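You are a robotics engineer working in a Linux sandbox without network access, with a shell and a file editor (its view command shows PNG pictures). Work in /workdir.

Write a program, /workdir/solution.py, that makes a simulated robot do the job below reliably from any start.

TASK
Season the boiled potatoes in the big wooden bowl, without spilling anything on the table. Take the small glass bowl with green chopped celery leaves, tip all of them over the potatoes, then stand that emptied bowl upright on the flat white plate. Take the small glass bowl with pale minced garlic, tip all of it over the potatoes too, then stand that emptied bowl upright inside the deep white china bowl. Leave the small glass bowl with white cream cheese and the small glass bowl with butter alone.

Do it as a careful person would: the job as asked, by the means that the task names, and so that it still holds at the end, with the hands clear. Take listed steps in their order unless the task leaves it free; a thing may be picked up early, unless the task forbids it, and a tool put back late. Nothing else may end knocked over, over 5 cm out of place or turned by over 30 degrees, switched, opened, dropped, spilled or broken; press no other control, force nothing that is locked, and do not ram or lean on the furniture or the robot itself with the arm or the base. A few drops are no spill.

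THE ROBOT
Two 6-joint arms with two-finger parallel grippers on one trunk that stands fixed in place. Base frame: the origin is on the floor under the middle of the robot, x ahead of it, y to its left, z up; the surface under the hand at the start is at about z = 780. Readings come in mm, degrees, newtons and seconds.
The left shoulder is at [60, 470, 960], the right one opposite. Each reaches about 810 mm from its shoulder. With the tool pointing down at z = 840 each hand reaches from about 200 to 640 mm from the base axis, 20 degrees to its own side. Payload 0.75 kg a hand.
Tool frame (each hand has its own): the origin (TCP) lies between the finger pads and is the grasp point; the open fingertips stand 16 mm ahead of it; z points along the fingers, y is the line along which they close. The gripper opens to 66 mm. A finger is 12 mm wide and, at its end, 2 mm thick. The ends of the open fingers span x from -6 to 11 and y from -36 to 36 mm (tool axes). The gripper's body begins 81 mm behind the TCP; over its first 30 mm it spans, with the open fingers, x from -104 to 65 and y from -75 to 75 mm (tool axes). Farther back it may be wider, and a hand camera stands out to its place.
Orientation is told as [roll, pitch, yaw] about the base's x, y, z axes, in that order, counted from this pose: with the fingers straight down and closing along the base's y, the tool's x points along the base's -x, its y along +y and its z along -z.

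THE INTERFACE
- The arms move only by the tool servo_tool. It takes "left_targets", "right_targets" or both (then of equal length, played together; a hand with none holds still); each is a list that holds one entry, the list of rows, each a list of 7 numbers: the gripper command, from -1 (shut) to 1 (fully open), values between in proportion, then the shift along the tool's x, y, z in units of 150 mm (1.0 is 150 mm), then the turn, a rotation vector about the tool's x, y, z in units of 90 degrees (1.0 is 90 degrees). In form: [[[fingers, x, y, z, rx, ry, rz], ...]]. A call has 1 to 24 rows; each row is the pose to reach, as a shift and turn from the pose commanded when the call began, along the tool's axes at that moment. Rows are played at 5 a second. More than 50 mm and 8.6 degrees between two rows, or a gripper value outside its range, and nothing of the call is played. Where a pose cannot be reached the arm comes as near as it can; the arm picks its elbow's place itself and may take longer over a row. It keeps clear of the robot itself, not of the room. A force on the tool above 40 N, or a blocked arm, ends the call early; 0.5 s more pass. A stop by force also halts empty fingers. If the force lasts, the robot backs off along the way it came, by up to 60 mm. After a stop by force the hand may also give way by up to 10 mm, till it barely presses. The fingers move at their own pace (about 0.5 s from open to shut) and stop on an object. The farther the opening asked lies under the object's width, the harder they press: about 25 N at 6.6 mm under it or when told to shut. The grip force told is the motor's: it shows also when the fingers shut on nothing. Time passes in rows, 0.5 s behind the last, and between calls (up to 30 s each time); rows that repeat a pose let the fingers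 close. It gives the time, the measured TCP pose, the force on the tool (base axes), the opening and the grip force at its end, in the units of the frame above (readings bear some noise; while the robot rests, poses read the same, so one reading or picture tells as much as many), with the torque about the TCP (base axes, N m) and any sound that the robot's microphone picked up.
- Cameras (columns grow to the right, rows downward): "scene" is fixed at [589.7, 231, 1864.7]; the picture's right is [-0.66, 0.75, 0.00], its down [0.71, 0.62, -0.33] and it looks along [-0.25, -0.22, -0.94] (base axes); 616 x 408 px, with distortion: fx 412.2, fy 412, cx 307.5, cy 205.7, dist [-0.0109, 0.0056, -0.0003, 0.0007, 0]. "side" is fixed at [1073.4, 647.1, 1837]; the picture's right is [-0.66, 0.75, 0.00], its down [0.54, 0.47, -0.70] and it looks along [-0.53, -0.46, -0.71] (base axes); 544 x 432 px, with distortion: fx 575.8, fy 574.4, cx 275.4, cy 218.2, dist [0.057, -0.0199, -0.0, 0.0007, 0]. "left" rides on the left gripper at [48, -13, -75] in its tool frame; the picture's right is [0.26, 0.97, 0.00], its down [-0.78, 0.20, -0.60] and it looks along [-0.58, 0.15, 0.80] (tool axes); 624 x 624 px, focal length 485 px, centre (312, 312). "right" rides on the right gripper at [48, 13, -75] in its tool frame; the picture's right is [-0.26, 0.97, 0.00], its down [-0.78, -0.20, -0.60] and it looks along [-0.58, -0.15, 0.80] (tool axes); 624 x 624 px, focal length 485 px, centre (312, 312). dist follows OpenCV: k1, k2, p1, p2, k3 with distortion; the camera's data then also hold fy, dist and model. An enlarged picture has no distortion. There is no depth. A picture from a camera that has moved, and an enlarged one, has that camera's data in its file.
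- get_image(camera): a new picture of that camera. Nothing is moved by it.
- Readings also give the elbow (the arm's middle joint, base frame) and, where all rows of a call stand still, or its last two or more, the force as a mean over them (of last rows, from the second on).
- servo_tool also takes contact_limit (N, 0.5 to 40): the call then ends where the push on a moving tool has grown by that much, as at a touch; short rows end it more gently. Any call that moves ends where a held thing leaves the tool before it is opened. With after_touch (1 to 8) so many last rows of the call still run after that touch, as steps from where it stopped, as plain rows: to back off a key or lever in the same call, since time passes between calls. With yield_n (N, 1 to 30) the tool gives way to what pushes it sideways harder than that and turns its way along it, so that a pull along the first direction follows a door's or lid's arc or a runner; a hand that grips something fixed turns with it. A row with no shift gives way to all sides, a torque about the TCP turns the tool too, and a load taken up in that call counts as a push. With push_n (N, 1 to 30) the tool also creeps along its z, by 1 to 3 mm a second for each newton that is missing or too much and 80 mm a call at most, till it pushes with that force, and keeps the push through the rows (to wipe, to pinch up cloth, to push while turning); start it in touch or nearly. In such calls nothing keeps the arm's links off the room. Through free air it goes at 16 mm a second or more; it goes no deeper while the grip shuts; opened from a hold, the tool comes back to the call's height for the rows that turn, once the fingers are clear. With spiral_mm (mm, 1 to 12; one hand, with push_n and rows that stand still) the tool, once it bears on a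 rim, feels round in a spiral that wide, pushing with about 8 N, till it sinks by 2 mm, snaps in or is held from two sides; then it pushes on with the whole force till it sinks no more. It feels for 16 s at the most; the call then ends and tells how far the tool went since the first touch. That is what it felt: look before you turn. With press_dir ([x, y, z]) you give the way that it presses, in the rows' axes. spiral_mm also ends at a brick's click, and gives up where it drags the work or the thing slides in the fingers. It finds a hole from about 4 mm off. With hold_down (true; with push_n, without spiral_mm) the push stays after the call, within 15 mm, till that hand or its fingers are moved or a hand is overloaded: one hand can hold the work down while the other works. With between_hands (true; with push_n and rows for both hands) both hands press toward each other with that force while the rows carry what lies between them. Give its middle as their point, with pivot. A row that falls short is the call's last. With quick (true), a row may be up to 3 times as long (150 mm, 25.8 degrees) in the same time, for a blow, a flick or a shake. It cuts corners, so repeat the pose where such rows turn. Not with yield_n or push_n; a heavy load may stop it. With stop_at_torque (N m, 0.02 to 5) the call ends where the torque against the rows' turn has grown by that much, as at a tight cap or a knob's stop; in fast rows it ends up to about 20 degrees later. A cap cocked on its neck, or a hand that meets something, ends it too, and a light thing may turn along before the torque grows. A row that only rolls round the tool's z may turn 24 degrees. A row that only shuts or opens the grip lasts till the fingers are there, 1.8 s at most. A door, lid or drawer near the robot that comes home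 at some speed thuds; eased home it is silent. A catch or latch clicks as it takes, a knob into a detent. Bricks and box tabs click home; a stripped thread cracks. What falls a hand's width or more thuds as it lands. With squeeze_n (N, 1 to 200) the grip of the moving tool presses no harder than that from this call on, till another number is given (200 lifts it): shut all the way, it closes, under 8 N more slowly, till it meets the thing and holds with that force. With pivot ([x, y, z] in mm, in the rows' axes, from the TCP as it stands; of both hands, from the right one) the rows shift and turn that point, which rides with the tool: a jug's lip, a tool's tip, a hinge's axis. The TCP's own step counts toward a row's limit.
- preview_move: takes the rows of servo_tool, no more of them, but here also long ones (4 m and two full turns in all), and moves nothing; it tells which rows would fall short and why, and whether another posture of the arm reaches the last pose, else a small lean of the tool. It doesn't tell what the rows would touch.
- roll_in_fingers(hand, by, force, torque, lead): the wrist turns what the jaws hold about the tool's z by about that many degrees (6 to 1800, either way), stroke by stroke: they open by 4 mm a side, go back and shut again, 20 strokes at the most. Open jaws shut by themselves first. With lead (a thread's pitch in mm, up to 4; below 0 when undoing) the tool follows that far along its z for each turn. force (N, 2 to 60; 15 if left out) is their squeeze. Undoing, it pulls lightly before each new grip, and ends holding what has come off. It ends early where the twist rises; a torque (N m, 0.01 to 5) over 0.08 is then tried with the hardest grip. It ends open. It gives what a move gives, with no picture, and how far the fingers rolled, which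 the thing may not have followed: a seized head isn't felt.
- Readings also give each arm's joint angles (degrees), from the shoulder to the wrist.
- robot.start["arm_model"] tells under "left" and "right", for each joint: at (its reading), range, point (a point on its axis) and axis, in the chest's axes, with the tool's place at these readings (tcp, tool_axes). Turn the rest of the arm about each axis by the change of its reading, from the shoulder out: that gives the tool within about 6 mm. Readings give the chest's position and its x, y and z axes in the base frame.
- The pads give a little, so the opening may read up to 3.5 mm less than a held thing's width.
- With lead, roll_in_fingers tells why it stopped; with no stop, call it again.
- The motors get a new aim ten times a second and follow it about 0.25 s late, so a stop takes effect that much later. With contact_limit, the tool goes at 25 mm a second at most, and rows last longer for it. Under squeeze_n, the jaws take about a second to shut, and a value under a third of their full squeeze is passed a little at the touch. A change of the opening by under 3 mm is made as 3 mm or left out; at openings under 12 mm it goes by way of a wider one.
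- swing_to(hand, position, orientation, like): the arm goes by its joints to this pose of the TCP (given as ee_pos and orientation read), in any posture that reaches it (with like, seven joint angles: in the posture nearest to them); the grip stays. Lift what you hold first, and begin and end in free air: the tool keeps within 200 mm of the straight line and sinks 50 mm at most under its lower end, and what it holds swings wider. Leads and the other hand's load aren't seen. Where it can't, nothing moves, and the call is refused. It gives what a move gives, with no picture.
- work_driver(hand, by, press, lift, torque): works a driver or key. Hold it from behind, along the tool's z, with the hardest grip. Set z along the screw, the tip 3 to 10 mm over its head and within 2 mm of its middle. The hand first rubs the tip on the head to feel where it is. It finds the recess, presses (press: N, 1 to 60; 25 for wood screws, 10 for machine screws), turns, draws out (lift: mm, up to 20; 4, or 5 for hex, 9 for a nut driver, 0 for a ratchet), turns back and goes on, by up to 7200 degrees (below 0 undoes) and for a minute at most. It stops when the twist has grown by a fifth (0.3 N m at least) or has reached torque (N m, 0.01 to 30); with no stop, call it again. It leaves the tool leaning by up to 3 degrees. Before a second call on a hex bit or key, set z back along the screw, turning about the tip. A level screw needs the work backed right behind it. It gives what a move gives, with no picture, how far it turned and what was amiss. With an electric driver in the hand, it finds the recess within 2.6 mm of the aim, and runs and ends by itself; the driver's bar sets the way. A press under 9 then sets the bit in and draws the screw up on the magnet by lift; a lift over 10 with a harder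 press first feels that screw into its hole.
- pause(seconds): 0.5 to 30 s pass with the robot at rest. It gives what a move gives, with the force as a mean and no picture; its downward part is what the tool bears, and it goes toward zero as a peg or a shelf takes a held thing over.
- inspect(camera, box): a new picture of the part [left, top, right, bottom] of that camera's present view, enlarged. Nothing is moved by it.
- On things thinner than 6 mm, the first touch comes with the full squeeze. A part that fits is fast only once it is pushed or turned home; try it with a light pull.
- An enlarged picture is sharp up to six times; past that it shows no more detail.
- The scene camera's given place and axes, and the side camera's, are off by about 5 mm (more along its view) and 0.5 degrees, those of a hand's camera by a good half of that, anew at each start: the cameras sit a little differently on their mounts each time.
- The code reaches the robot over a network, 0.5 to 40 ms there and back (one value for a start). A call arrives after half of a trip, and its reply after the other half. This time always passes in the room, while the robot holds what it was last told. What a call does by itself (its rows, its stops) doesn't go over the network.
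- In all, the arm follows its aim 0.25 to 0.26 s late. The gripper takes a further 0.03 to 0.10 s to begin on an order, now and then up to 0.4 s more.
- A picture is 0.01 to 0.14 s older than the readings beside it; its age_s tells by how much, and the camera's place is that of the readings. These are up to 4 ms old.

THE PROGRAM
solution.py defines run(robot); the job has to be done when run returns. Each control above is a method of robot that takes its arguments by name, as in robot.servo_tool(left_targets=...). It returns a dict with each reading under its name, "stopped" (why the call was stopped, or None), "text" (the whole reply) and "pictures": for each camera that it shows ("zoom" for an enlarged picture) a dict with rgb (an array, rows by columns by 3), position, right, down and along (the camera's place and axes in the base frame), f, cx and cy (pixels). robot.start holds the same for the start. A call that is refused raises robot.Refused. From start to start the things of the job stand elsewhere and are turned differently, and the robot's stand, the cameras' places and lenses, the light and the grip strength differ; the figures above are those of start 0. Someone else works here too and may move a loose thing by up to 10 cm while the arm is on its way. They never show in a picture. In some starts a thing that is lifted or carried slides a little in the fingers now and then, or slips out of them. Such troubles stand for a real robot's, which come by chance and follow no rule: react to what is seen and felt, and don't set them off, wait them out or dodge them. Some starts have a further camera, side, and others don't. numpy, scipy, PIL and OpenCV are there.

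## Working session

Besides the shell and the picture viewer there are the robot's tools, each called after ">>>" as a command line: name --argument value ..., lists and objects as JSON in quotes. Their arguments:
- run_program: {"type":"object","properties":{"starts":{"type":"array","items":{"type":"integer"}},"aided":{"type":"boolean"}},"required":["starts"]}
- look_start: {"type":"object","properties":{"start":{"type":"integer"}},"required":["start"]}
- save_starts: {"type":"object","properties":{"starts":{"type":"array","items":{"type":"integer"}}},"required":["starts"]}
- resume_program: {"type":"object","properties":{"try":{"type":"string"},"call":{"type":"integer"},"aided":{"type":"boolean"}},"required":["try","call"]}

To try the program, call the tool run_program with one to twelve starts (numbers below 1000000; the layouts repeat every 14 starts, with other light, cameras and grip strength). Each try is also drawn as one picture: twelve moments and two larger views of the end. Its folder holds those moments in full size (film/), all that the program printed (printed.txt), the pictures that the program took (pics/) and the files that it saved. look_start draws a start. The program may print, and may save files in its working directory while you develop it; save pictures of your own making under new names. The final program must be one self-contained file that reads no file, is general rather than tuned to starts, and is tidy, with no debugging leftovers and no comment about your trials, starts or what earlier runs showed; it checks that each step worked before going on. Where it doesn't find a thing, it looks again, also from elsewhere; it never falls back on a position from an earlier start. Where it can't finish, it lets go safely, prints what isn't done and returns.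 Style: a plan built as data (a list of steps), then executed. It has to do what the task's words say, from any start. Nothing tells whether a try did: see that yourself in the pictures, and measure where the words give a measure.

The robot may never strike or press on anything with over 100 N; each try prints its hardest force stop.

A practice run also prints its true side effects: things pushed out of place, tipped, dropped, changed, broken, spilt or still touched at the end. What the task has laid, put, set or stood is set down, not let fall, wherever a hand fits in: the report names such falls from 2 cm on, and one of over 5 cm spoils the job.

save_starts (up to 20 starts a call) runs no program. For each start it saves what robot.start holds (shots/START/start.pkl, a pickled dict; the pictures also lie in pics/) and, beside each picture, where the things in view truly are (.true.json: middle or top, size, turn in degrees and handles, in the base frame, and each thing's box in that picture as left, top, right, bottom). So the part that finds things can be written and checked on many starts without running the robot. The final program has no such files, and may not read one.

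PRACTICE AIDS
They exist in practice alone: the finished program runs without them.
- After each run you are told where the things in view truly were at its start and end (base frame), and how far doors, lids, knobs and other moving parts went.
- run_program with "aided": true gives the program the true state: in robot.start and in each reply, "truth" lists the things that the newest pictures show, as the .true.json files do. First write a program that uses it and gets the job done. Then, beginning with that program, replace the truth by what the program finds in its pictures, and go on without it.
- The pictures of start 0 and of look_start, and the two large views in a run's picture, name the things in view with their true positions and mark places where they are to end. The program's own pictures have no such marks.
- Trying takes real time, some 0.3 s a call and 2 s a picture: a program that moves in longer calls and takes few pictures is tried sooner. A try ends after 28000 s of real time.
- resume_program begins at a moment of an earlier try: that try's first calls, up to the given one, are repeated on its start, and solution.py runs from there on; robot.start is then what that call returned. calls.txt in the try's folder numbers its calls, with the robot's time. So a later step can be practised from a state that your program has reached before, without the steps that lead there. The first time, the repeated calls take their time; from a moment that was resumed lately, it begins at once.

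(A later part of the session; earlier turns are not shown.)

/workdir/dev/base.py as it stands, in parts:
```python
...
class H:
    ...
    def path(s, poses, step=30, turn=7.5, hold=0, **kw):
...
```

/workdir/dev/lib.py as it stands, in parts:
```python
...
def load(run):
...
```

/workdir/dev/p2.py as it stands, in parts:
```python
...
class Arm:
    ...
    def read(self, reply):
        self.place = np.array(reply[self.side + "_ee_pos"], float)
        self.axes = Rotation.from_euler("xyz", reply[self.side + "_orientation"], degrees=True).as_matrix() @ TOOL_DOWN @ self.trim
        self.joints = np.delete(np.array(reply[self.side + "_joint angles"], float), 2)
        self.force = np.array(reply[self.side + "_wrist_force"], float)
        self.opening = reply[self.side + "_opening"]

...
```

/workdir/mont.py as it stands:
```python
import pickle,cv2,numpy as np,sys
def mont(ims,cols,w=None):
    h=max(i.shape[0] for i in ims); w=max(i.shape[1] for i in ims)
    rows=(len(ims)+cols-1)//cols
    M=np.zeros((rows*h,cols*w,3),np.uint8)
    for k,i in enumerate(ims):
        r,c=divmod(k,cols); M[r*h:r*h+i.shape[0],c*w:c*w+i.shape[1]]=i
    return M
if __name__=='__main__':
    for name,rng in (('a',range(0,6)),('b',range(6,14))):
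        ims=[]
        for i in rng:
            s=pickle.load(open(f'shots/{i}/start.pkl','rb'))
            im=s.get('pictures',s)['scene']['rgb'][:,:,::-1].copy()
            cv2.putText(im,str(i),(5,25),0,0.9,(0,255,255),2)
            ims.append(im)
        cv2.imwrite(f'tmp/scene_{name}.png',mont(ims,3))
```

```bash
cd /workdir; cat dev/p3.py; cat dev/hook.py dev/build.sh dev/lib.py dev/show.py dev/base.py
```

```text
# ---------------------------------------------------------------- finding things

TABLE_MIDDLE = np.array([480.0, 20.0, TABLE])
TILES = [np.array([x, y, FILL_Z]) for x in (360.0, 640.0) for y in (-300.0, 30.0, 360.0)]
LOOKOUTS = [np.array([280.0, y, 1110.0]) for y in (100.0, 330.0)]


class Scene:
    """Where the middles of the rims are, as the fixed cameras tell."""

    def __init__(self, robot, arms):
        self.robot, self.arms = robot, arms
        self.cameras = [name for name in ("scene", "side") if name in robot.start["pictures"]]
        self.places = {}
        self.bystanders = []     # spoon and jug as cylinders, with x and y counted from the wooden bowl
        self.bias = np.zeros(3)  # from a place in these pictures to the same place for the hands

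    def look(self, camera):
        return View(self.robot.get_image(camera=camera)["pictures"][camera])

    def enlarge(self, camera, wide, centre, half):
        corners = wide.project(centre + 1.1 * half * spokes(UP, 12))
        low = np.clip(corners.min(0), 0, wide.size - 20)
        high = np.clip(corners.max(0), low + 20, wide.size)
        reply = self.robot.inspect(camera=camera, box=[int(v) for v in (*low, *high)])
        return View(reply["pictures"]["zoom"], white=wide.white)

    def hand_views(self):
        """Pictures that the free hands take from high over the table."""
        for arm in self.arms:
            for lookout in LOOKOUTS if arm.gap > 0 else []:
                arm.swing_to(lookout * [1, -arm.sense, 1], TOOL_DOWN)
                view = arm.look()
                arm.park()
                yield view, TABLE_MIDDLE, 520

    def wide_views(self):
        for camera in self.cameras:
            yield self.look(camera), TABLE_MIDDLE, 520
        yield from self.hand_views()

    def close_views(self, tiles):
        for camera in self.cameras:
            wide = self.look(camera)
            for tile in tiles:
                yield self.enlarge(camera, wide, tile, 215), tile, 200
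        yield from self.hand_views()

    def find_vessels(self, vessels):
        missing = list(vessels)
        for view, centre, reach in self.wide_views():
            for vessel in list(missing):
                score, place = match_vessel(view, vessel, at_height(centre, vessel.rim_z), reach)
                if score > 0.66:
                    self.places[vessel] = place
                    missing.remove(vessel)
                    if vessel is WOOD:
                        self.bystanders = self.find_bystanders(view, place) or self.bystanders
            if not missing:
                return
        raise Setback(f"the {missing[0].name} isn't to be seen")

    @staticmethod
    def find_bystanders(view, wood):
        """The spoon that leans in the wooden bowl, and the jug beside it."""
        grid, image, valid = view.plan(wood + 25 * UP, 260, 2.0)
        spoon = (grid - wood)[colour_mask("purple", image, view.white) & valid]
        cells = np.unique(np.round(spoon[:, :2] / 15), axis=0) * 15
        found = [(x, y, 16.0, WOOD.rim_z + 10 + 0.6 * np.clip(np.hypot(x, y) - WOOD.radius, -50, 75)) for x, y in cells]
        score, jug = match_vessel(view, JUG, at_height(wood, JUG.rim_z), 260)
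        return found + ([(*(jug - wood)[:2], 100.0, TABLE + 120)] if score > 0.55 else [])

    def find_filled(self, glass, hint):
        for view, centre, reach in self.close_views(sorted(TILES, key=lambda tile: apart(tile, hint))):
            share, patch = match_filling(view, glass, centre, reach, self.places[WOOD])
            if share > 0.6:
                score, place = match_ring(view, at_height(patch, glass.rim_z), 25)
                if score > 0.45:
                    self.places[glass] = place
                    return
        raise Setback(f"the {glass.name} isn't to be seen")

    def find_emptied(self, glass, hint, reach):
        for view, _, _ in self.close_views([hint]):
            score, place = match_ring(view, hint, reach)
            if score > 0.4:
                self.places[glass] = place
                return
        raise Setback(f"the emptied {glass.name} isn't to be seen")

    def still_there(self, vessel):
        """Whether a vessel that a hand partly hides shows where it was."""
        for camera in self.cameras:
            score, place = match_vessel(self.look(camera), vessel, self.places[vessel], 120)
            if score > 0.3:
                return apart(place, self.places[vessel]) < (15 if camera == self.cameras[0] else 35)
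        return False

    def offset(self, arm):
        return self.bias + arm.rise * UP

    def place(self, vessel, arm):
        return self.places[vessel] + self.offset(arm)

    def obstacles(self, arm, but=None):
        """All that stands about, as cylinders (x, y, radius, top) where that arm will meet them."""
        wood = self.places[WOOD]
        cylinders = [(*place[:2], vessel.radius + 2, place[2]) for vessel, place in self.places.items() if vessel is not but]
        cylinders += [(wood[0] + x, wood[1] + y, radius, top) for x, y, radius, top in self.bystanders]
        return np.array(cylinders) + np.insert(self.offset(arm), 2, 0.0)


# ---------------------------------------------------------------- doing the steps

APPROACH_GAP = 34.0
ATTEMPTS = 6


@dataclass
class Bowl:
    """How far the work on one glass bowl has got."""
    arm: Arm = None
    grip: Grip = None          # while it is held
    origin: np.ndarray = None  # where the hand took it from
    tippings: int = 0
    emptied: bool = False
    stood: bool = False
    checked: bool = False


class Job:
    def __init__(self, robot):
        self.arms = [Arm(robot, side) for side in ("right", "left")]
        for arm in self.arms:
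            if arm.side in robot.start["pictures"]:
                arm.calibrate(robot.start["pictures"][arm.side])
        self.scene = Scene(robot, self.arms)
        self.bowls = {step.glass: Bowl() for step in PLAN}

    def due(self, step):
        bowl = self.bowls[step.glass]
        done = {"take": bowl.grip is not None or bowl.stood, "tip": bowl.emptied, "stand": bowl.stood, "check": bowl.checked}
        return not done[step.action]

    # ---- take

    def take(self, step):
        glass, bowl, scene = step.glass, self.bowls[step.glass], self.scene
        before = scene.places.get(glass)
        for arm in self.arms:
            arm.park()
        scene.find_vessels([WOOD, PLATE, CHINA])
        if bowl.emptied:
            scene.find_emptied(glass, at_height(before, glass.rim_z), 110)
        else:
            scene.find_filled(glass, scene.places[step.target] if before is None else before)
        seen = scene.places[glass]
        arm = bowl.arm = min(self.arms, key=lambda a: sum(apart(a.linkage.shoulder, scene.places[v]) for v in (glass, step.target)))
        guess = scene.place(glass, arm)
        grip, azimuth = self.choose_pinch(arm, guess, scene.obstacles(arm, but=glass))
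        arm.gap = JAW_SPAN
        arm.swing_to(*grip.upright(guess + HOVER * UP, azimuth))

        rim, axis = self.spot_glass(arm, guess, 50)
        seen_twice = before is not None and apart(before, seen) < 6
        if apart(rim, guess) > 28 and not seen_twice:
            raise Setback(f"the {glass.name} isn't where it was seen")
        rim = arm.place + arm.level(axis) @ (rim - arm.place)
        rim = self.pinch(arm, grip, azimuth, rim)
        scene.bias = FLAT * (rim - seen)
        if not bowl.emptied:
            arm.rise = rim[2] - glass.rim_z
        bowl.grip, bowl.origin = Grip(arm.sense, grip.slant, depth=rim[2] - arm.place[2]), rim
        arm.shift((SAG + 45) * UP, stride=10.0)
        self.regard(bowl)

    @staticmethod
    def choose_pinch(arm, rim, obstacles):
        for slant in (35, 45, 25):
            grip = Grip(arm.sense, slant)
            azimuth = choose_azimuth(arm, grip, rim, obstacles)[1]
            if azimuth is not None:
                return grip, azimuth
        raise Setback("there is no room for the hand at the glass bowl")

    @staticmethod
    def spot_glass(arm, guess, reach, height_known=False):
        """The middle and axis of a standing glass bowl's rim, as the hand's camera shows it."""
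        view = arm.look()
        score, centre = match_glass(view, guess, reach, 0.0 if height_known else 0.12)
        share, centre, axis = fit_glass(view, centre, 0.4 if height_known else 8.0)
        if score < 0.2 or share < 0.25 or angle_between(axis, UP) > 14:
            raise Setback("no upright glass bowl shows under the hand")
        return centre, axis

    def pinch(self, arm, grip, azimuth, rim):
        """Come down with a finger on either side of the wall, and shut them; gives the rim's last place."""
        arm.gap = APPROACH_GAP
        for heights, reach in (((NEAR,), 14), ((NEAR - 20, 0.0), 10)):
            place, axes = grip.upright(rim, azimuth)
            for height in heights:
                arm.steer(place + height * grip.way_out(axes), axes)
            rim = self.spot_glass(arm, rim, reach, height_known=True)[0]
        place, axes = grip.upright(rim, azimuth)
        miss = place - arm.place
        if abs(miss @ axes[:, 1]) > 3 or miss[2] < -3:
            arm.steer(at_height(place, min(place[2], arm.place[2])), axes)
        arm.set_jaws(0.0)
        if not 1.5 < arm.opening < 14:
            raise Setback("the fingers didn't get the glass bowl's wall")
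        return rim

    def regard(self, bowl):
        """See how the bowl sits in the fingers now; gives the picture with hand and bowl masked out."""
        arm, grip = bowl.arm, bowl.grip
        if arm.opening < 1.5:
            raise Setback("the glass bowl has slipped out of the fingers")
        view = arm.look()
        share, seen = grip.as_seen(view, *arm.pose)
        if share > 0.25 and (np.abs(seen.numbers - grip.numbers) > [9, 6, 6, 3]).any():
            bowl.grip = seen
        view.mask_fingers(*arm.pose, arm.opening)
        view.mask(view.project(bowl.grip.rim(*arm.pose) + (GLASS_RADIUS + 1) * spokes(arm.axes @ bowl.grip.axis, 60)))
        return view

    def carry(self, glass, place, axes):
        """Take the bowl to that pose of the hand, upright and above what stands between."""
        bowl = self.bowls[glass]
        arm, grip = bowl.arm, bowl.grip
        start, end = grip.rim(*arm.pose), grip.rim(place, axes)
        height = carry_height(start, end, self.scene.obstacles(arm, but=glass)) + SAG
        first = grip.upright(at_height(start, max(height, start[2])), grip.azimuth(arm.axes))
        arm.follow([first, (place + max(0.0, height - end[2]) * UP, axes), (place, axes)], stride=20.0, twist=5.0)

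    def look_from_aside(self, glass, vessel):
        """Hold the bowl aside, so that the fixed cameras can find that vessel anew."""
        bowl = self.bowls[glass]
        arm = bowl.arm
        aside = at_height(arm.linkage.shoulder + 430 * heading(-12 * arm.sense), TABLE + 220)
        self.carry(glass, *bowl.grip.upright(aside, 25 * arm.sense))
        self.scene.find_vessels([vessel])

    # ---- tip

    def tip(self, step):
        glass, bowl, scene = step.glass, self.bowls[step.glass], self.scene
        arm = bowl.arm
        poses = choose_pour(arm, bowl.grip, scene.place(step.target, arm), scene.obstacles(arm, but=glass), arm.pose)
        if poses is None:
            raise Setback(f"the arm can't tip the {glass.name} over the potatoes")
        self.carry(glass, *poses[0])
        self.regard(bowl)
        if not scene.still_there(step.target):
            self.look_from_aside(glass, step.target)
            raise Setback(f"the {step.target.name} wasn't where it had been seen")
        arm.follow(poses, stride=15.0, twist=5.0)
        place, axes = poses[-1]
        arm.play([(place + lift * UP, axes) for lift in (0, 0, 14, -6, 14, -6, 14, 0, 0, 0)])
        bowl.tippings += 1
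        bowl.emptied = True
        arm.follow(poses[::-1], stride=25.0, twist=8.0)

    # ---- stand

    def stand(self, step):
        glass, target, bowl, scene = step.glass, step.target, self.bowls[step.glass], self.scene
        arm = bowl.arm
        self.regard(bowl)
        goal = scene.place(target, arm)
        seat = (target.floor + GLASS_HEIGHT - target.height) * UP
        azimuth = choose_azimuth(arm, bowl.grip, goal + seat, scene.obstacles(arm, but=glass), arm.pose)[1]
        if azimuth is None:
            raise Setback(f"there is no room for the hand at the {target.name}")
        self.carry(glass, *bowl.grip.upright(goal + (GLASS_HEIGHT + 90) * UP, azimuth))
        for height, reach in ((GLASS_HEIGHT + max(12, 60 - target.height), 30), (None, 10)):
            score, goal = match_vessel(self.regard(bowl), target, goal, reach, step=1.0, least=0.22)
            if score < 0.4:
                self.look_from_aside(glass, target)
                raise Setback(f"the {target.name} wasn't where it had been seen")
            if height is not None:
                arm.steer(*bowl.grip.upright(goal + height * UP, azimuth))
        rim = self.set_down(bowl, goal + seat, azimuth, tight=target.room < 15)
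        scene.places[glass] = rim - scene.offset(arm)
        rim = self.spot_glass(arm, rim, 30)[0]
        if apart(rim, goal) > target.room + 15:
            raise Setback(f"the {glass.name} stands off the middle of the {target.name}")
        bowl.stood = True

    @staticmethod
    def set_down(bowl, rim, azimuth, tight=False):
        """Lower the bowl till it bears, let go and draw the fingers out; gives the rim's place.
        Where it is tight, the hand leans in over the bowl and opens only a little."""
        arm, grip = bowl.arm, bowl.grip
        place, axes = grip.upright(rim, azimuth)
        if tight:
            inward = unit(FLAT * (rim - place + 35 * axes[:, 2]))
            lean = turn(6 * np.cross(UP, inward))
            edge = rim - GLASS_HEIGHT * UP + GLASS_FOOT * inward
            place, axes = edge + lean @ (place - edge), lean @ axes
        for height in (26, 14):
            arm.steer(place + height * UP, axes, stride=8.0)
        free = [arm.resistance()]
        while arm.resistance() < np.median(free) + 4.2:
            free.append(arm.resistance())
            if len(free) > 12:
                raise Setback("the glass bowl met nothing to stand on")
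            arm.shift(-3 * UP)
        if arm.place[2] > place[2] + 12:
            raise Setback("the glass bowl met something too soon")
        rim = grip.rim(*arm.pose)
        arm.shift((arm.resistance() - np.median(free)) * UP)
        bowl.grip = None
        arm.set_jaws(18.0 if tight else 30.0)
        Job.withdraw(arm, grip.way_out(axes))
        return rim

    @staticmethod
    def withdraw(arm, way_out):
        arm.shift((SAG + NEAR) * way_out, stride=8.0)
        arm.gap = JAW_SPAN
        arm.shift((HOVER - NEAR) * UP)

    # ---- check

    def check(self, step):
        bowl, scene = self.bowls[step.glass], self.scene
        for arm in self.arms:
            arm.park()
        scene.find_vessels([step.target])
        seat = at_height(scene.places[step.target], step.glass.rim_z + step.target.floor)
        try:
            scene.find_emptied(step.glass, seat, step.target.room + 20)
        except Setback:
            bowl.stood = False
            raise
        bowl.checked = True

    # ---- when something has gone wrong

    def recover(self, step):
        """Note a bowl that has got away, and bring the hand up into free air."""
        bowl = self.bowls[step.glass]
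        arm = bowl.arm
        if arm is None:
            return
        if bowl.grip is not None and arm.opening < 1.5:
            self.scene.places[step.glass] = at_height(bowl.grip.rim(*arm.pose) - self.scene.bias, step.glass.rim_z)
            bowl.grip = None
        if bowl.grip is None and arm.gap < JAW_SPAN:
            arm.set_jaws(max(arm.gap, 24.0))
            self.withdraw(arm, Grip.way_out(arm.axes) if arm.place[2] < TABLE + 90 else UP)

    def give_up(self):
        """Put a bowl that is still held back where it came from, and clear the hands."""
        for glass, bowl in self.bowls.items():
            if bowl.grip is not None:
                arm = bowl.arm
                azimuth = choose_azimuth(arm, bowl.grip, bowl.origin, self.scene.obstacles(arm, but=glass))[1]
                azimuth = bowl.grip.azimuth(arm.axes) if azimuth is None else azimuth
                self.carry(glass, *bowl.grip.upright(bowl.origin + NEAR * UP, azimuth))
                self.set_down(bowl, bowl.origin, azimuth)
        for arm in self.arms:
            arm.park()


def attempt(robot, action, *arguments):
    """Run an action; print what went wrong with it and tell whether it worked."""
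    try:
        action(*arguments)
        return True
    except (Setback, robot.Refused) as trouble:
        print(f"Trouble: {trouble}.")
        return False


def run(robot):
    job = Job(robot)
    failures = dict.fromkeys(PLAN, 0)
    while (step := next(filter(job.due, PLAN), None)) is not None:
        if attempt(robot, getattr(job, step.action), step):
            continue
        failures[step] += 1
        attempt(robot, job.recover, step)
        if failures[step] >= ATTEMPTS:
            attempt(robot, job.give_up)
            print("Not done: " + "; ".join(s.words for s in PLAN if job.due(s)) + ".")
            return
    print("Both bowls are emptied over the potatoes and stand in their places.")


# ================= development logging (not part of the final program)
import pickle as _pk, time as _tm, traceback as _tb
np.set_printoptions(suppress=True, linewidth=220, precision=1)
_L=[]; _S={'n':0,'pic':None}
def _log(*a): _L.append(' '.join(str(x) for x in a))
def _fmt(r):
    if isinstance(r,tuple): return ' '.join(_fmt(x) for x in r)
    if isinstance(r,(float,np.floating)): return '%.2f'%r
    if isinstance(r,np.ndarray) and r.shape==(3,) and abs(np.linalg.norm(r)-1)<1e-3: return 'ax'+str((np.degrees(np.arcsin(r))[:2]).round(1))
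    return str(r)
def _wrap(name,show=lambda a:''):
    f=globals()[name]
    def g(*a,**k):
        r=f(*a,**k); _log('   ',name,show(a),_fmt(r)); return r
    globals()[name]=g
_wrap('match_vessel',lambda a:a[1].name+' guess '+str(a[2])); _wrap('match_filling',lambda a:a[1].name); _wrap('match_ring'); _wrap('match_glass',lambda a:'guess '+str(a[1])); _wrap('fit_glass'); _wrap('match_fingers'); _wrap('choose_azimuth')
_play=Arm.play
def _play2(self,poses):
    try: _play(self,poses)
    finally: _log('  #%d %s n%d'%(_S['n'],self.side[0],len(poses)),self.place,'lag',self.place-self.told[0],turn_vector(self.axes@self.told[1].T),'F',self.force,'gap %.1f'%self.opening,'q',self.joints.round(),'res %.1f'%self.resistance(),'t %.0f'%_S.get('t',0))
Arm.play=_play2
for _n in ('take','tip','stand','check','recover','give_up','look_from_aside'):
    def _mk(n):
        f=getattr(Job,n)
        def g(self,*a):
            _log('==',n,getattr(a[0],'words',None) or a[0].name if a else '')
            try: return f(self,*a)
            except Exception as e: _log('!!',repr(e)); raise
        setattr(Job,n,g)
    _mk(_n)
_regard=Job.regard
def _regard2(self,bowl):
    r=_regard(self,bowl); g=bowl.grip
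    _log('    grip',g.numbers,'seen',_S.get('seen'),'share %.2f'%_S.get('share',0),'middle',g.rim(*bowl.arm.pose)-20*bowl.arm.axes@g.axis); return r
_seen=Grip.as_seen
def _seen2(self,*a):
    r=_seen(self,*a); _S['share']=r[0]; _S['seen']=r[1].numbers; return r
Grip.as_seen=_seen2
Job.regard=_regard2
class _Proxy:
    def __init__(s,r): s._r=r; s.start=r.start; s.Refused=r.Refused; s.D=[]; s.last=r.start
    def __getattr__(s,n):
        f=getattr(s._r,n)
        def g(**k):
            _S['n']+=1; r=f(**k)
            if 'clock' in r: _S['t']=r['clock']; s.last=r
            if r.get('stopped') or 'ound' in r.get('text','') or 'thud' in r.get('text',''): _log('  TEXT',r.get('stopped'),[l for l in r['text'].split('\n') if 'ound' in l or 'thud' in l or 'stop' in l])
            if n in('get_image','inspect'):
                T=[(t['name'].split()[-2][:5] if t['name']!='side plate' else 'plate',t['centre'],t['tilt']) for t in r.get('truth') or [] if t['name'] in('small glass bowl','wooden bowl','side plate','serving dish')]
                _log('  #%d PIC'%_S['n'],n,k['camera'],' '.join('%s%s/%s'%(a,[int(v) for v in b],c) for a,b,c in T).replace(', ',','))
                p=next(iter(r['pictures'].values()))
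                s.D.append((_S['n'],k['camera'],{a:b for a,b in p.items() if a!='rgb'},cv2.imencode('.png',np.asarray(p['rgb']))[1],{a:b for a,b in s.last.items() if a not in('pictures','text','truth')},r.get('truth')))
            return r
        return g
_run=run
def run(robot):
    p=_Proxy(robot)
    try: _run(p)
    except Exception: _log(_tb.format_exc()); print(_tb.format_exc()[-600:])
    open('log.txt','w').write('\n'.join(_L)+'\n'); _pk.dump(p.D,open('pics.pkl','wb'))
cd /workdir
cat dev/p1.py dev/p2.py dev/p3.py > solution.py
[ "$1" = dev ] && cat dev/hook.py >> solution.py
python3 -c "import solution" && wc -l solution.py
import pickle,time,glob,sys,json,types
sys.path.insert(0,'/workdir')
exec(open('/workdir/dev/p1.py').read()+open('/workdir/dev/p2.py').read())
from mont import mont
np.set_printoptions(suppress=True,linewidth=200,precision=1)
import re
def load(run):
    D={}
    L=open(f'/workdir/runs/{run}/log.txt').read().split('\n')
    sh={s:np.array([float(x) for x in re.search(r'\[(.*)\]',l).group(1).split()]) for s,l in zip(('right','left'),L[:2])}
    for n,cam,p,png,rep,truth in pickle.load(open(f'/workdir/runs/{run}/pics.pkl','rb')):
        p=dict(p,rgb=cv2.imdecode(png,1)); o=types.SimpleNamespace(n=n,cam=cam,pic=p,rep=rep,truth=truth,shift=sh.get(cam,np.zeros(3)))
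        if cam in sh:
            o.place=np.array(rep[cam+'_ee_pos']); o.axes=Rotation.from_euler('xyz',rep[cam+'_orientation'],degrees=True).as_matrix()@TOOL_DOWN; o.gap=rep[cam+'_opening']; o.sense=1 if cam=='right' else -1
        D[n]=o
    return D
def draw(im,v,c,ax,r,col=(0,255,0)):
    for u in v.project(c+r*spokes(ax,90)): cv2.circle(im,tuple(int(x) for x in np.clip(u,-5,2000)),1,col,-1)
def bgr(o): return np.ascontiguousarray(o.pic['rgb'][:,:,::-1])
exec(open('/workdir/dev/lib.py').read())
ims=[]
for a in sys.argv[1:]:
    if 'start' in a: D=load(a); run=a; continue
    im=bgr(D[int(a)]); im=cv2.resize(im,None,fx=520/im.shape[1],fy=520/im.shape[1],interpolation=cv2.INTER_AREA); cv2.putText(im,run[4:]+' '+a,(5,20),0,0.6,(0,255,255),2); ims.append(im)
cv2.imwrite('/workdir/tmp/a.png',mont(ims,3))
import numpy as np, cv2, pickle
from scipy.spatial.transform import Rotation as Rot
R0 = np.diag([-1.0, 1.0, -1.0]); UP=np.array([0,0,1.])
def rot(v): return Rot.from_rotvec(np.radians(np.asarray(v, float))).as_matrix()
def rotvec(R): return np.degrees(Rot.from_matrix(R).as_rotvec())
def from_rpy(o): return Rot.from_euler('xyz', o, degrees=True).as_matrix() @ R0
def to_rpy(R): return Rot.from_matrix(R @ R0).as_euler('xyz', degrees=True)
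def unit(v): v=np.asarray(v,float); return v/np.linalg.norm(v)
def heading(a): a=np.radians(a); return np.array([np.cos(a),np.sin(a),0])
class Kin:
    def __init__(s, start, side):
        m=start['arm_model'][side]; P=np.array(m['point'])+start['chest position']
        s.sg=-1 if side=='left' else 1
        s.S=P[1]; s.L1=np.linalg.norm(P[3]-P[1]); s.L2=np.linalg.norm(P[5]-P[3]); s.L3=np.linalg.norm(np.array(m['tcp'])-m['point'][5])
        s.off=np.degrees(np.arccos((P[3]-P[1])[2]/s.L1))-m['at'][1]
        s.rng=np.delete(np.array(m['range']),2,0)
    def frame(s,a,e):
        f=heading(a)*np.cos(np.radians(e))+UP*np.sin(np.radians(e)); l=heading(a+90)
        return np.stack([-np.cross(f,l),l,f],1)
    def fk(s,q):
        a=s.sg*q[0]; u=np.radians(q[1]+s.off)
        E=s.S+s.L1*(heading(a)*np.sin(u)+UP*np.cos(u)); F=s.frame(a,90-q[1]-q[2])
        R=F@Rot.from_euler('ZYZ',[s.sg*q[3],q[4],s.sg*q[5]],degrees=True).as_matrix()
        return E+s.L2*F[:,2]+s.L3*R[:,2],R
    def ik(s,p,R,like):
        W=p-s.L3*R[:,2]-s.S; a=np.degrees(np.arctan2(W[1],W[0])); r=np.hypot(W[0],W[1]); d=np.linalg.norm(W)
        if d>s.L1+s.L2-2: return None
        u=np.arctan2(r,W[2])-np.arccos((s.L1**2+d*d-s.L2**2)/(2*s.L1*d))
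        e=np.degrees(np.arctan2(W[2]-s.L1*np.cos(u),r-s.L1*np.sin(u))); q1=np.degrees(u)-s.off
        A,B,C=Rot.from_matrix(s.frame(a,e).T@R).as_euler('ZYZ',degrees=True)
        best=None
        for w in ([A,B,C],[A+180,-B,C+180]):
            w=np.array([s.sg*w[0],w[1],s.sg*w[2]]); w=like[3:]+(w-like[3:]+180)%360-180
            if best is None or abs(w-like[3:]).sum()<abs(best-like[3:]).sum(): best=w
        return np.array([s.sg*a,q1,90-q1-e,*best])
class H:
    def __init__(s, robot, side):
        s.r, s.side, s.grip = robot, side, 1.0
        s.kin=Kin(robot.start,side) if 'arm_model' in robot.start else None
        s.take(robot.start); s.cp,s.cR=s.p,s.R
    def take(s, rep):
        s.rep = rep
        s.p = np.array(rep[s.side+'_ee_pos'], float); s.R = from_rpy(rep[s.side+'_orientation'])
        s.q = np.delete(np.array(rep[s.side+'_joint angles']),2); s.f=np.array(rep[s.side+'_wrist_force'])
        s.open = rep[s.side+'_opening']
        return rep
    def log(s, tag):
        print(tag, s.side[0], 't=%.1f'%s.rep['clock'], s.p, 'lag',(s.p-s.cp).round(1), rotvec(s.R@s.cR.T).round(1), 'q', s.q.round(), 'F', s.f, 'open', s.open, s.rep[s.side+'_grasp_force'], s.rep.get('stopped') or '')
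    def path(s, poses, step=30, turn=7.5, hold=0, **kw):
        pts=[]; p0,Ra=s.cp,s.cR
        for p,R in poses:
            p=np.asarray(p,float); w=rotvec(Ra.T@R)
            n=max(1,int(np.ceil(max(np.linalg.norm(p-p0)/step,np.linalg.norm(w)/turn))))
            pts+= [(p0+(p-p0)*k/n, Ra@rot(w*k/n)) for k in range(1,n+1)]
            p0,Ra=p,R
        pts+=[pts[-1]]*hold
        for i in range(0,len(pts),24):
            ch=pts[i:i+24]
            rows=[[s.grip,*(s.cR.T@(p-s.cp)/150),*(rotvec(s.cR.T@R)/90)] for p,R in ch]
            rep=s.take(s.r.servo_tool(**{s.side+'_targets':[[[float(v) for v in r] for r in rows]]},**kw))
            s.cp,s.cR=ch[-1]
            if rep['stopped']:
                print('STOP',rep['stopped']); s.cp,s.cR=s.p,s.R; break
        return rep
    def go(s,p,R,**kw): return s.path([(p,R)],**kw)
    def settle(s,p,R,tol=1.5,n=4,**kw):
        s.go(s.cp+p-s.p, R@s.R.T@s.cR,**kw)
        for i in range(n):
            if np.linalg.norm(p-s.p)<tol: break
            s.go(s.cp+p-s.p, R@s.R.T@s.cR,**kw); s.log('  settle')
    def joints(s,q):
        n=int(abs(q-s.q).max()/3)+1
        P=[s.kin.fk(s.q+(q-s.q)*k/n) for k in range(1,n+1)]
        out=[];last=(s.cp,s.cR)
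        for a,b in zip(P,P[1:]+[None]):
            if b is None or np.linalg.norm(b[0]-last[0])>40 or np.linalg.norm(rotvec(b[1]@last[1].T))>8: out.append(a); last=a
        return s.path(out,step=45,turn=8.3)
    def fingers(s,g,n=3,**kw):
        s.grip=g
        return s.take(s.r.servo_tool(**{s.side+'_targets':[[[g,0,0,0,0,0,0]]*n]},**kw))
def tool(az,tilt,roll=0):
    return rot([0,0,az])@rot([0,-tilt,0])@R0@rot([0,0,roll])
def grasp_frame(side,psi,beta=35,alpha=15,depth=6):
    t=heading(psi); u=heading(psi+(90 if side=='left' else -90)); a,b=np.radians([alpha,beta])
    d=-UP*np.cos(a)-u*np.sin(a); z=d*np.cos(b)+t*np.sin(b); x=t*np.cos(b)-d*np.sin(b)
    return u*(41-depth*np.tan(a))-UP*depth, np.stack([x,np.cross(z,x),z],1)
def truth(rep,name):
    return [t for t in rep['truth'] if t['name']==name]
def proj(pic,P):
    d=np.atleast_2d(P)-pic['position']
    x,y,z=d@pic['right'],d@pic['down'],d@pic['along']
    return np.stack([pic['cx']+pic['f']*x/z,pic['cy']+pic.get('fy',pic['f'])*y/z],-1)
CAMS={}
def zoom(robot,cam,P,half):
    if cam not in CAMS: CAMS[cam]=robot.start['pictures'].get(cam) if robot.start.get('pictures') and cam in robot.start['pictures'] else robot.get_image(camera=cam)['pictures'][cam]
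    pic=CAMS[cam]; u,v=proj(pic,P)[0]; h,w=pic['rgb'].shape[:2]
    u=np.clip(u,half,w-half); v=np.clip(v,half,h-half)
    return robot.inspect(camera=cam,box=[int(u-half),int(v-half),int(u+half),int(v+half)])
def glass(rep):
    for t in rep['truth']:
        if t['name']=='small glass bowl': print('    glass',t['centre'],t['tilt'],t['foot_top_z'])
```

```bash
cd /workdir; for s in 20 21 22 23 24 25; do echo "== $s"; grep -E '^  #|^==' runs/007_start$s/log.txt | grep -vE 'PIC' | sed -E 's/ lag.* gap/ gap/; s/ q \[[^]]*\]//; s/ res [-0-9.]*//' | awk '/^==/{printf "\n%s %s: ",$2,$3; next} {for(i=1;i<=NF;i++) if($i=="gap"){g=$(i+1)}; if(g<12) printf "%s@%s ", g,$NF}' | cut -c1-260 | head -8; echo; done; ls runs/007_start25 runs/008_start25; head -c 1500 runs/007_start25/calls.txt
```

```text
== 20

take take: 5.5@22 5.5@24 
tip tip: 5.2@30 5.2@41 5.2@44 4.4@51 
stand stand: 4.1@55 4.1@57 3.7@59 3.7@60 3.7@60 3.7@61 3.7@62 3.7@63 3.7@63 
take take: 5.5@83 5.5@85 
tip tip: 5.5@91 4.8@102 4.8@105 4.8@115 
stand stand: 4.8@120 4.8@122 4.4@124 4.4@125 4.4@126 4.4@126 4.4@127 4.4@128 4.4@129 4.4@129 4.4@130 
check see: 

== 21

take take: 5.8@20 5.6@22 
tip tip: 5.6@28 5.6@38 5.4@41 5.4@48 
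stand stand: 5.6@52 5.6@54 5.6@56 5.6@57 5.6@57 5.6@58 5.6@59 5.6@60 5.6@60 5.4@61 5.4@62 
take take: 5.8@81 5.1@83 
tip tip: 5.1@90 5.1@101 5.1@104 5.0@111 
stand stand: 5.0@115 5.0@117 5.0@120 5.0@121 5.0@122 5.0@122 5.0@123 5.0@124 5.0@124 5.0@125 
check see: 

== 22

take take: 5.5@22 5.5@24 
tip tip: 5.5@30 5.2@40 5.2@43 5.2@50 
stand stand: 5.2@54 5.2@56 5.2@58 5.2@59 5.2@60 5.2@60 5.2@61 5.2@62 5.2@62 5.2@63 5.2@64 5.2@65 5.2@65 
take take: 5.5@86 5.5@88 
tip tip: 5.5@94 5.5@105 5.5@107 5.5@117 
stand stand: 5.5@122 5.5@124 5.5@127 5.5@128 5.5@128 5.5@129 5.5@130 5.2@130 5.2@131 5.2@132 
check see: 

== 23

take take: 5.4@22 5.4@24 
tip tip: 5.4@30 5.4@40 5.4@43 5.4@53 
stand stand: 5.4@58 5.1@59 5.1@61 5.1@62 5.1@63 5.1@64 5.1@65 5.1@65 5.1@66 5.1@67 5.1@68 5.1@68 5.1@69 5.1@70 
take take: 5.4@91 5.1@93 
tip tip: 5.1@100 5.1@110 5.1@113 5.1@123 
stand stand: 5.1@127 5.1@129 5.1@132 5.1@133 5.1@134 5.1@134 5.1@135 5.1@136 5.1@136 5.1@137 
check see: 

== 24

take take: 5.7@20 5.2@22 
tip tip: 5.2@27 5.2@38 5.2@40 5.1@47 
stand stand: 5.1@52 5.1@54 5.1@56 5.1@57 5.1@58 5.1@58 5.1@59 5.1@60 5.1@60 5.1@61 5.1@62 5.0@63 
take take: 5.5@83 5.4@84 
tip tip: 5.4@91 5.2@101 5.2@104 5.2@111 
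stand stand: 5.2@116 5.2@118 5.2@121 5.2@122 5.2@122 5.2@123 5.2@124 5.2@124 5.2@125 
check see: 

== 25

take take: 5.5@20 5.3@22 
tip tip: 3.4@27 3.1@38 3.1@41 3.1@48 
stand stand: 3.1@52 2.9@54 2.9@56 2.9@57 2.9@58 2.9@58 3.4@59 
recover stand: 
stand stand: 2.9@62 2.9@64 2.9@66 2.9@67 2.9@68 2.9@68 
recover stand: 
stand stand: 2.9@71 2.9@72 2.9@75 2.9@76 2.9@77 2.9@77 

runs/007_start25:
calls.txt
film
film.png
log.txt
pics
pics.pkl
printed.txt
solution.py

runs/008_start25:
calls.txt
film
film.png
pics
printed.txt
solution.py
1 4.2 s servo_tool
2 7.8 s servo_tool
3 7.8 s get_image
4 8.9 s get_image
5 8.9 s inspect
6 9.1 s inspect
7 13.4 s servo_tool
8 13.4 s get_image
9 15.6 s servo_tool
10 15.6 s get_image
11 16.7 s servo_tool
12 17.9 s servo_tool
13 17.9 s get_image
14 19.6 s servo_tool
15 21.5 s servo_tool
16 21.6 s get_image
17 27.4 s servo_tool
18 27.4 s get_image
19 27.9 s get_image
20 33.3 s servo_tool
21 38.3 s servo_tool
22 40.8 s servo_tool
23 46.2 s servo_tool
24 47.9 s servo_tool
25 47.9 s get_image
26 52.0 s servo_tool
27 52.1 s get_image
28 54.1 s servo_tool
29 54.2 s get_image
30 56.0 s servo_tool
31 57.0 s servo_tool
32 57.7 s servo_tool
33 58.5 s servo_tool
34 59.2 s servo_tool
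35 59.2 s get_image
36 61.9 s servo_tool
37 61.9 s get_image
38 63.6 s servo_tool
39 63.6 s get_image
40 65.9 s servo_tool
41 66.8 s servo_tool
42 67.6 s servo_tool
43 68.3 s servo_tool
44 68.3 s get_image
45 70.8 s servo_tool
46 70.8 s get_image
47 72.5 s servo_tool
48 72.5 s get_image
49 74.9 s servo_tool
50 75.9 s servo_tool
51 76.7 s servo_tool
52 77.4 s servo_tool
53 77.4 s get_image
54 80.0 s servo_tool
55 80.1 s get_image
56 81.8 s servo_tool
57 81.8 s get_image
58 84.0 s servo_tool
59 84.9 s servo_tool
60 85.7 s servo_tool
61 86.4 s servo_tool
62 86.4 s get_image
63 88.7 s servo_tool
64 88.7 s get_image
65 90.5 s servo_tool
66 90.5 s get_image
67 92.9 s servo_tool
68 93.8 s servo_tool
69 94.5 s servo_tool
70 95.3 s servo_tool
71 95.3 s get_image
72 97.7 s servo_tool
73 97.8 s get_image
74 99.4 s ser
```

```bash
cd /workdir; python3 dev/show.py 007_start25 16 18 2>&1 | tail -3; python3 - <<'E'
import sys; sys.path.insert(0,'dev')
exec(open('/workdir/dev/lib.py').read())
for r in ['007_start25','007_start20','007_start21']:
    D=load(r); print(r,[(n,o.cam[0:2],round(getattr(o,'gap',0),1)) for n,o in D.items() if o.cam in('left','right')])
o=D[sorted(D)[-1]]
print(json.dumps(o.truth,indent=0)[:2500].replace('\n',' '))
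E
```

```text
007_start25 [(8, 'ri', 66.0), (10, 'ri', 34.1), (13, 'ri', 34.1), (16, 'ri', 5.3), (18, 'ri', 3.4), (25, 'ri', 3.1), (27, 'ri', 3.1), (29, 'ri', 2.9), (35, 'ri', 3.4), (37, 'ri', 2.9), (39, 'ri', 2.9), (44, 'ri', 2.9), (46, 'ri', 2.9), (48, 'ri', 2.9), (53, 'ri', 2.9), (55, 'ri', 2.9), (57, 'ri', 2.9), (62, 'ri', 2.9), (64, 'ri', 2.9), (66, 'ri', 2.9), (71, 'ri', 2.9), (73, 'ri', 2.9), (75, 'ri', 2.9)]
007_start20 [(9, 'ri', 65.9), (11, 'ri', 34.0), (14, 'ri', 34.0), (17, 'ri', 5.5), (19, 'ri', 5.2), (26, 'ri', 4.4), (28, 'ri', 4.1), (30, 'ri', 4.1), (41, 'ri', 65.5), (47, 'le', 65.9), (49, 'le', 34.0), (52, 'le', 34.0), (55, 'le', 5.5), (57, 'le', 5.5), (64, 'le', 4.8), (66, 'le', 4.8), (68, 'le', 4.8), (81, 'le', 65.5)]
007_start21 [(8, 'ri', 65.9), (10, 'ri', 33.9), (13, 'ri', 33.9), (16, 'ri', 5.6), (18, 'ri', 5.6), (25, 'ri', 5.4), (27, 'ri', 5.6), (29, 'ri', 5.6), (42, 'ri', 65.4), (49, 'le', 65.9), (51, 'le', 33.9), (54, 'le', 33.9), (57, 'le', 5.1), (59, 'le', 5.1), (66, 'le', 5.0), (68, 'le', 5.0), (70, 'le', 5.0), (82, 'le', 65.8)]
[ { "name": "small glass bowl", "centre": [ 448.0, -234.0, 807.0 ], "size": [ 87.0, 87.0, 42.0 ], "yaw": -68.0, "tilt": 0, "foot_top_z": [ 786.0, 828.0 ] }, { "name": "wooden bowl", "centre": [ 580.0, 0.0, 822.0 ], "size": [ 296.0, 296.0, 85.0 ], "yaw": -90.0, "tilt": 0, "foot_top_z": [ 780.0, 865.0 ] }, { "name": "side plate", "centre": [ 445.0, -240.0, 790.0 ], "size": [ 200.0, 197.0, 20.0 ], "yaw": -90.0, "tilt": 0, "foot_top_z": [ 780.0, 800.0 ] }, { "name": "small glass bowl", "centre": [ 406.0, 278.0, 809.0 ], "size": [ 87.0, 87.0, 42.0 ], "yaw": -160.0, "tilt": 0, "foot_top_z": [ 788.0, 830.0 ] }, { "name": "serving dish", "centre": [ 410.0, 285.0, 814.0 ], "size": [ 150.0, 148.0, 68.0 ], "yaw": -161.0, "tilt":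 0, "foot_top_z": [ 780.0, 848.0 ] }, { "name": "teaspoon", "centre": [ 670.0, 700.0, 787.0 ], "size": [ 140.0, 29.0, 14.0 ], "yaw": -78.0, "tilt": 0, "foot_top_z": [ 780.0, 794.0 ], "handles": [ [ 666.0, 719.0, 787.0 ] ] }, { "name": "dish cloth", "centre": [ 651.0, -701.0, 769.0 ], "corners": [ [ 809.0, -825.0, 769.0 ], [ 771.0, -540.0, 770.0 ], [ 484.0, -573.0, 769.0 ], [ 521.0, -858.0, 769.0 ] ], "top_z": 771.0, "own_corners": [ [ 484.0, -573.0, 769.0 ], [ 521.0, -858.0, 769.0 ], [ 809.0, -825.0, 769.0 ], [ 771.0, -540.0, 770.0 ] ], "lies_open": 1.0 } ]
```

```bash
cd /workdir; python3 dev/show.py 007_start25 16 18 25 007_start20 17 26 30
```

```text
(no output)
```

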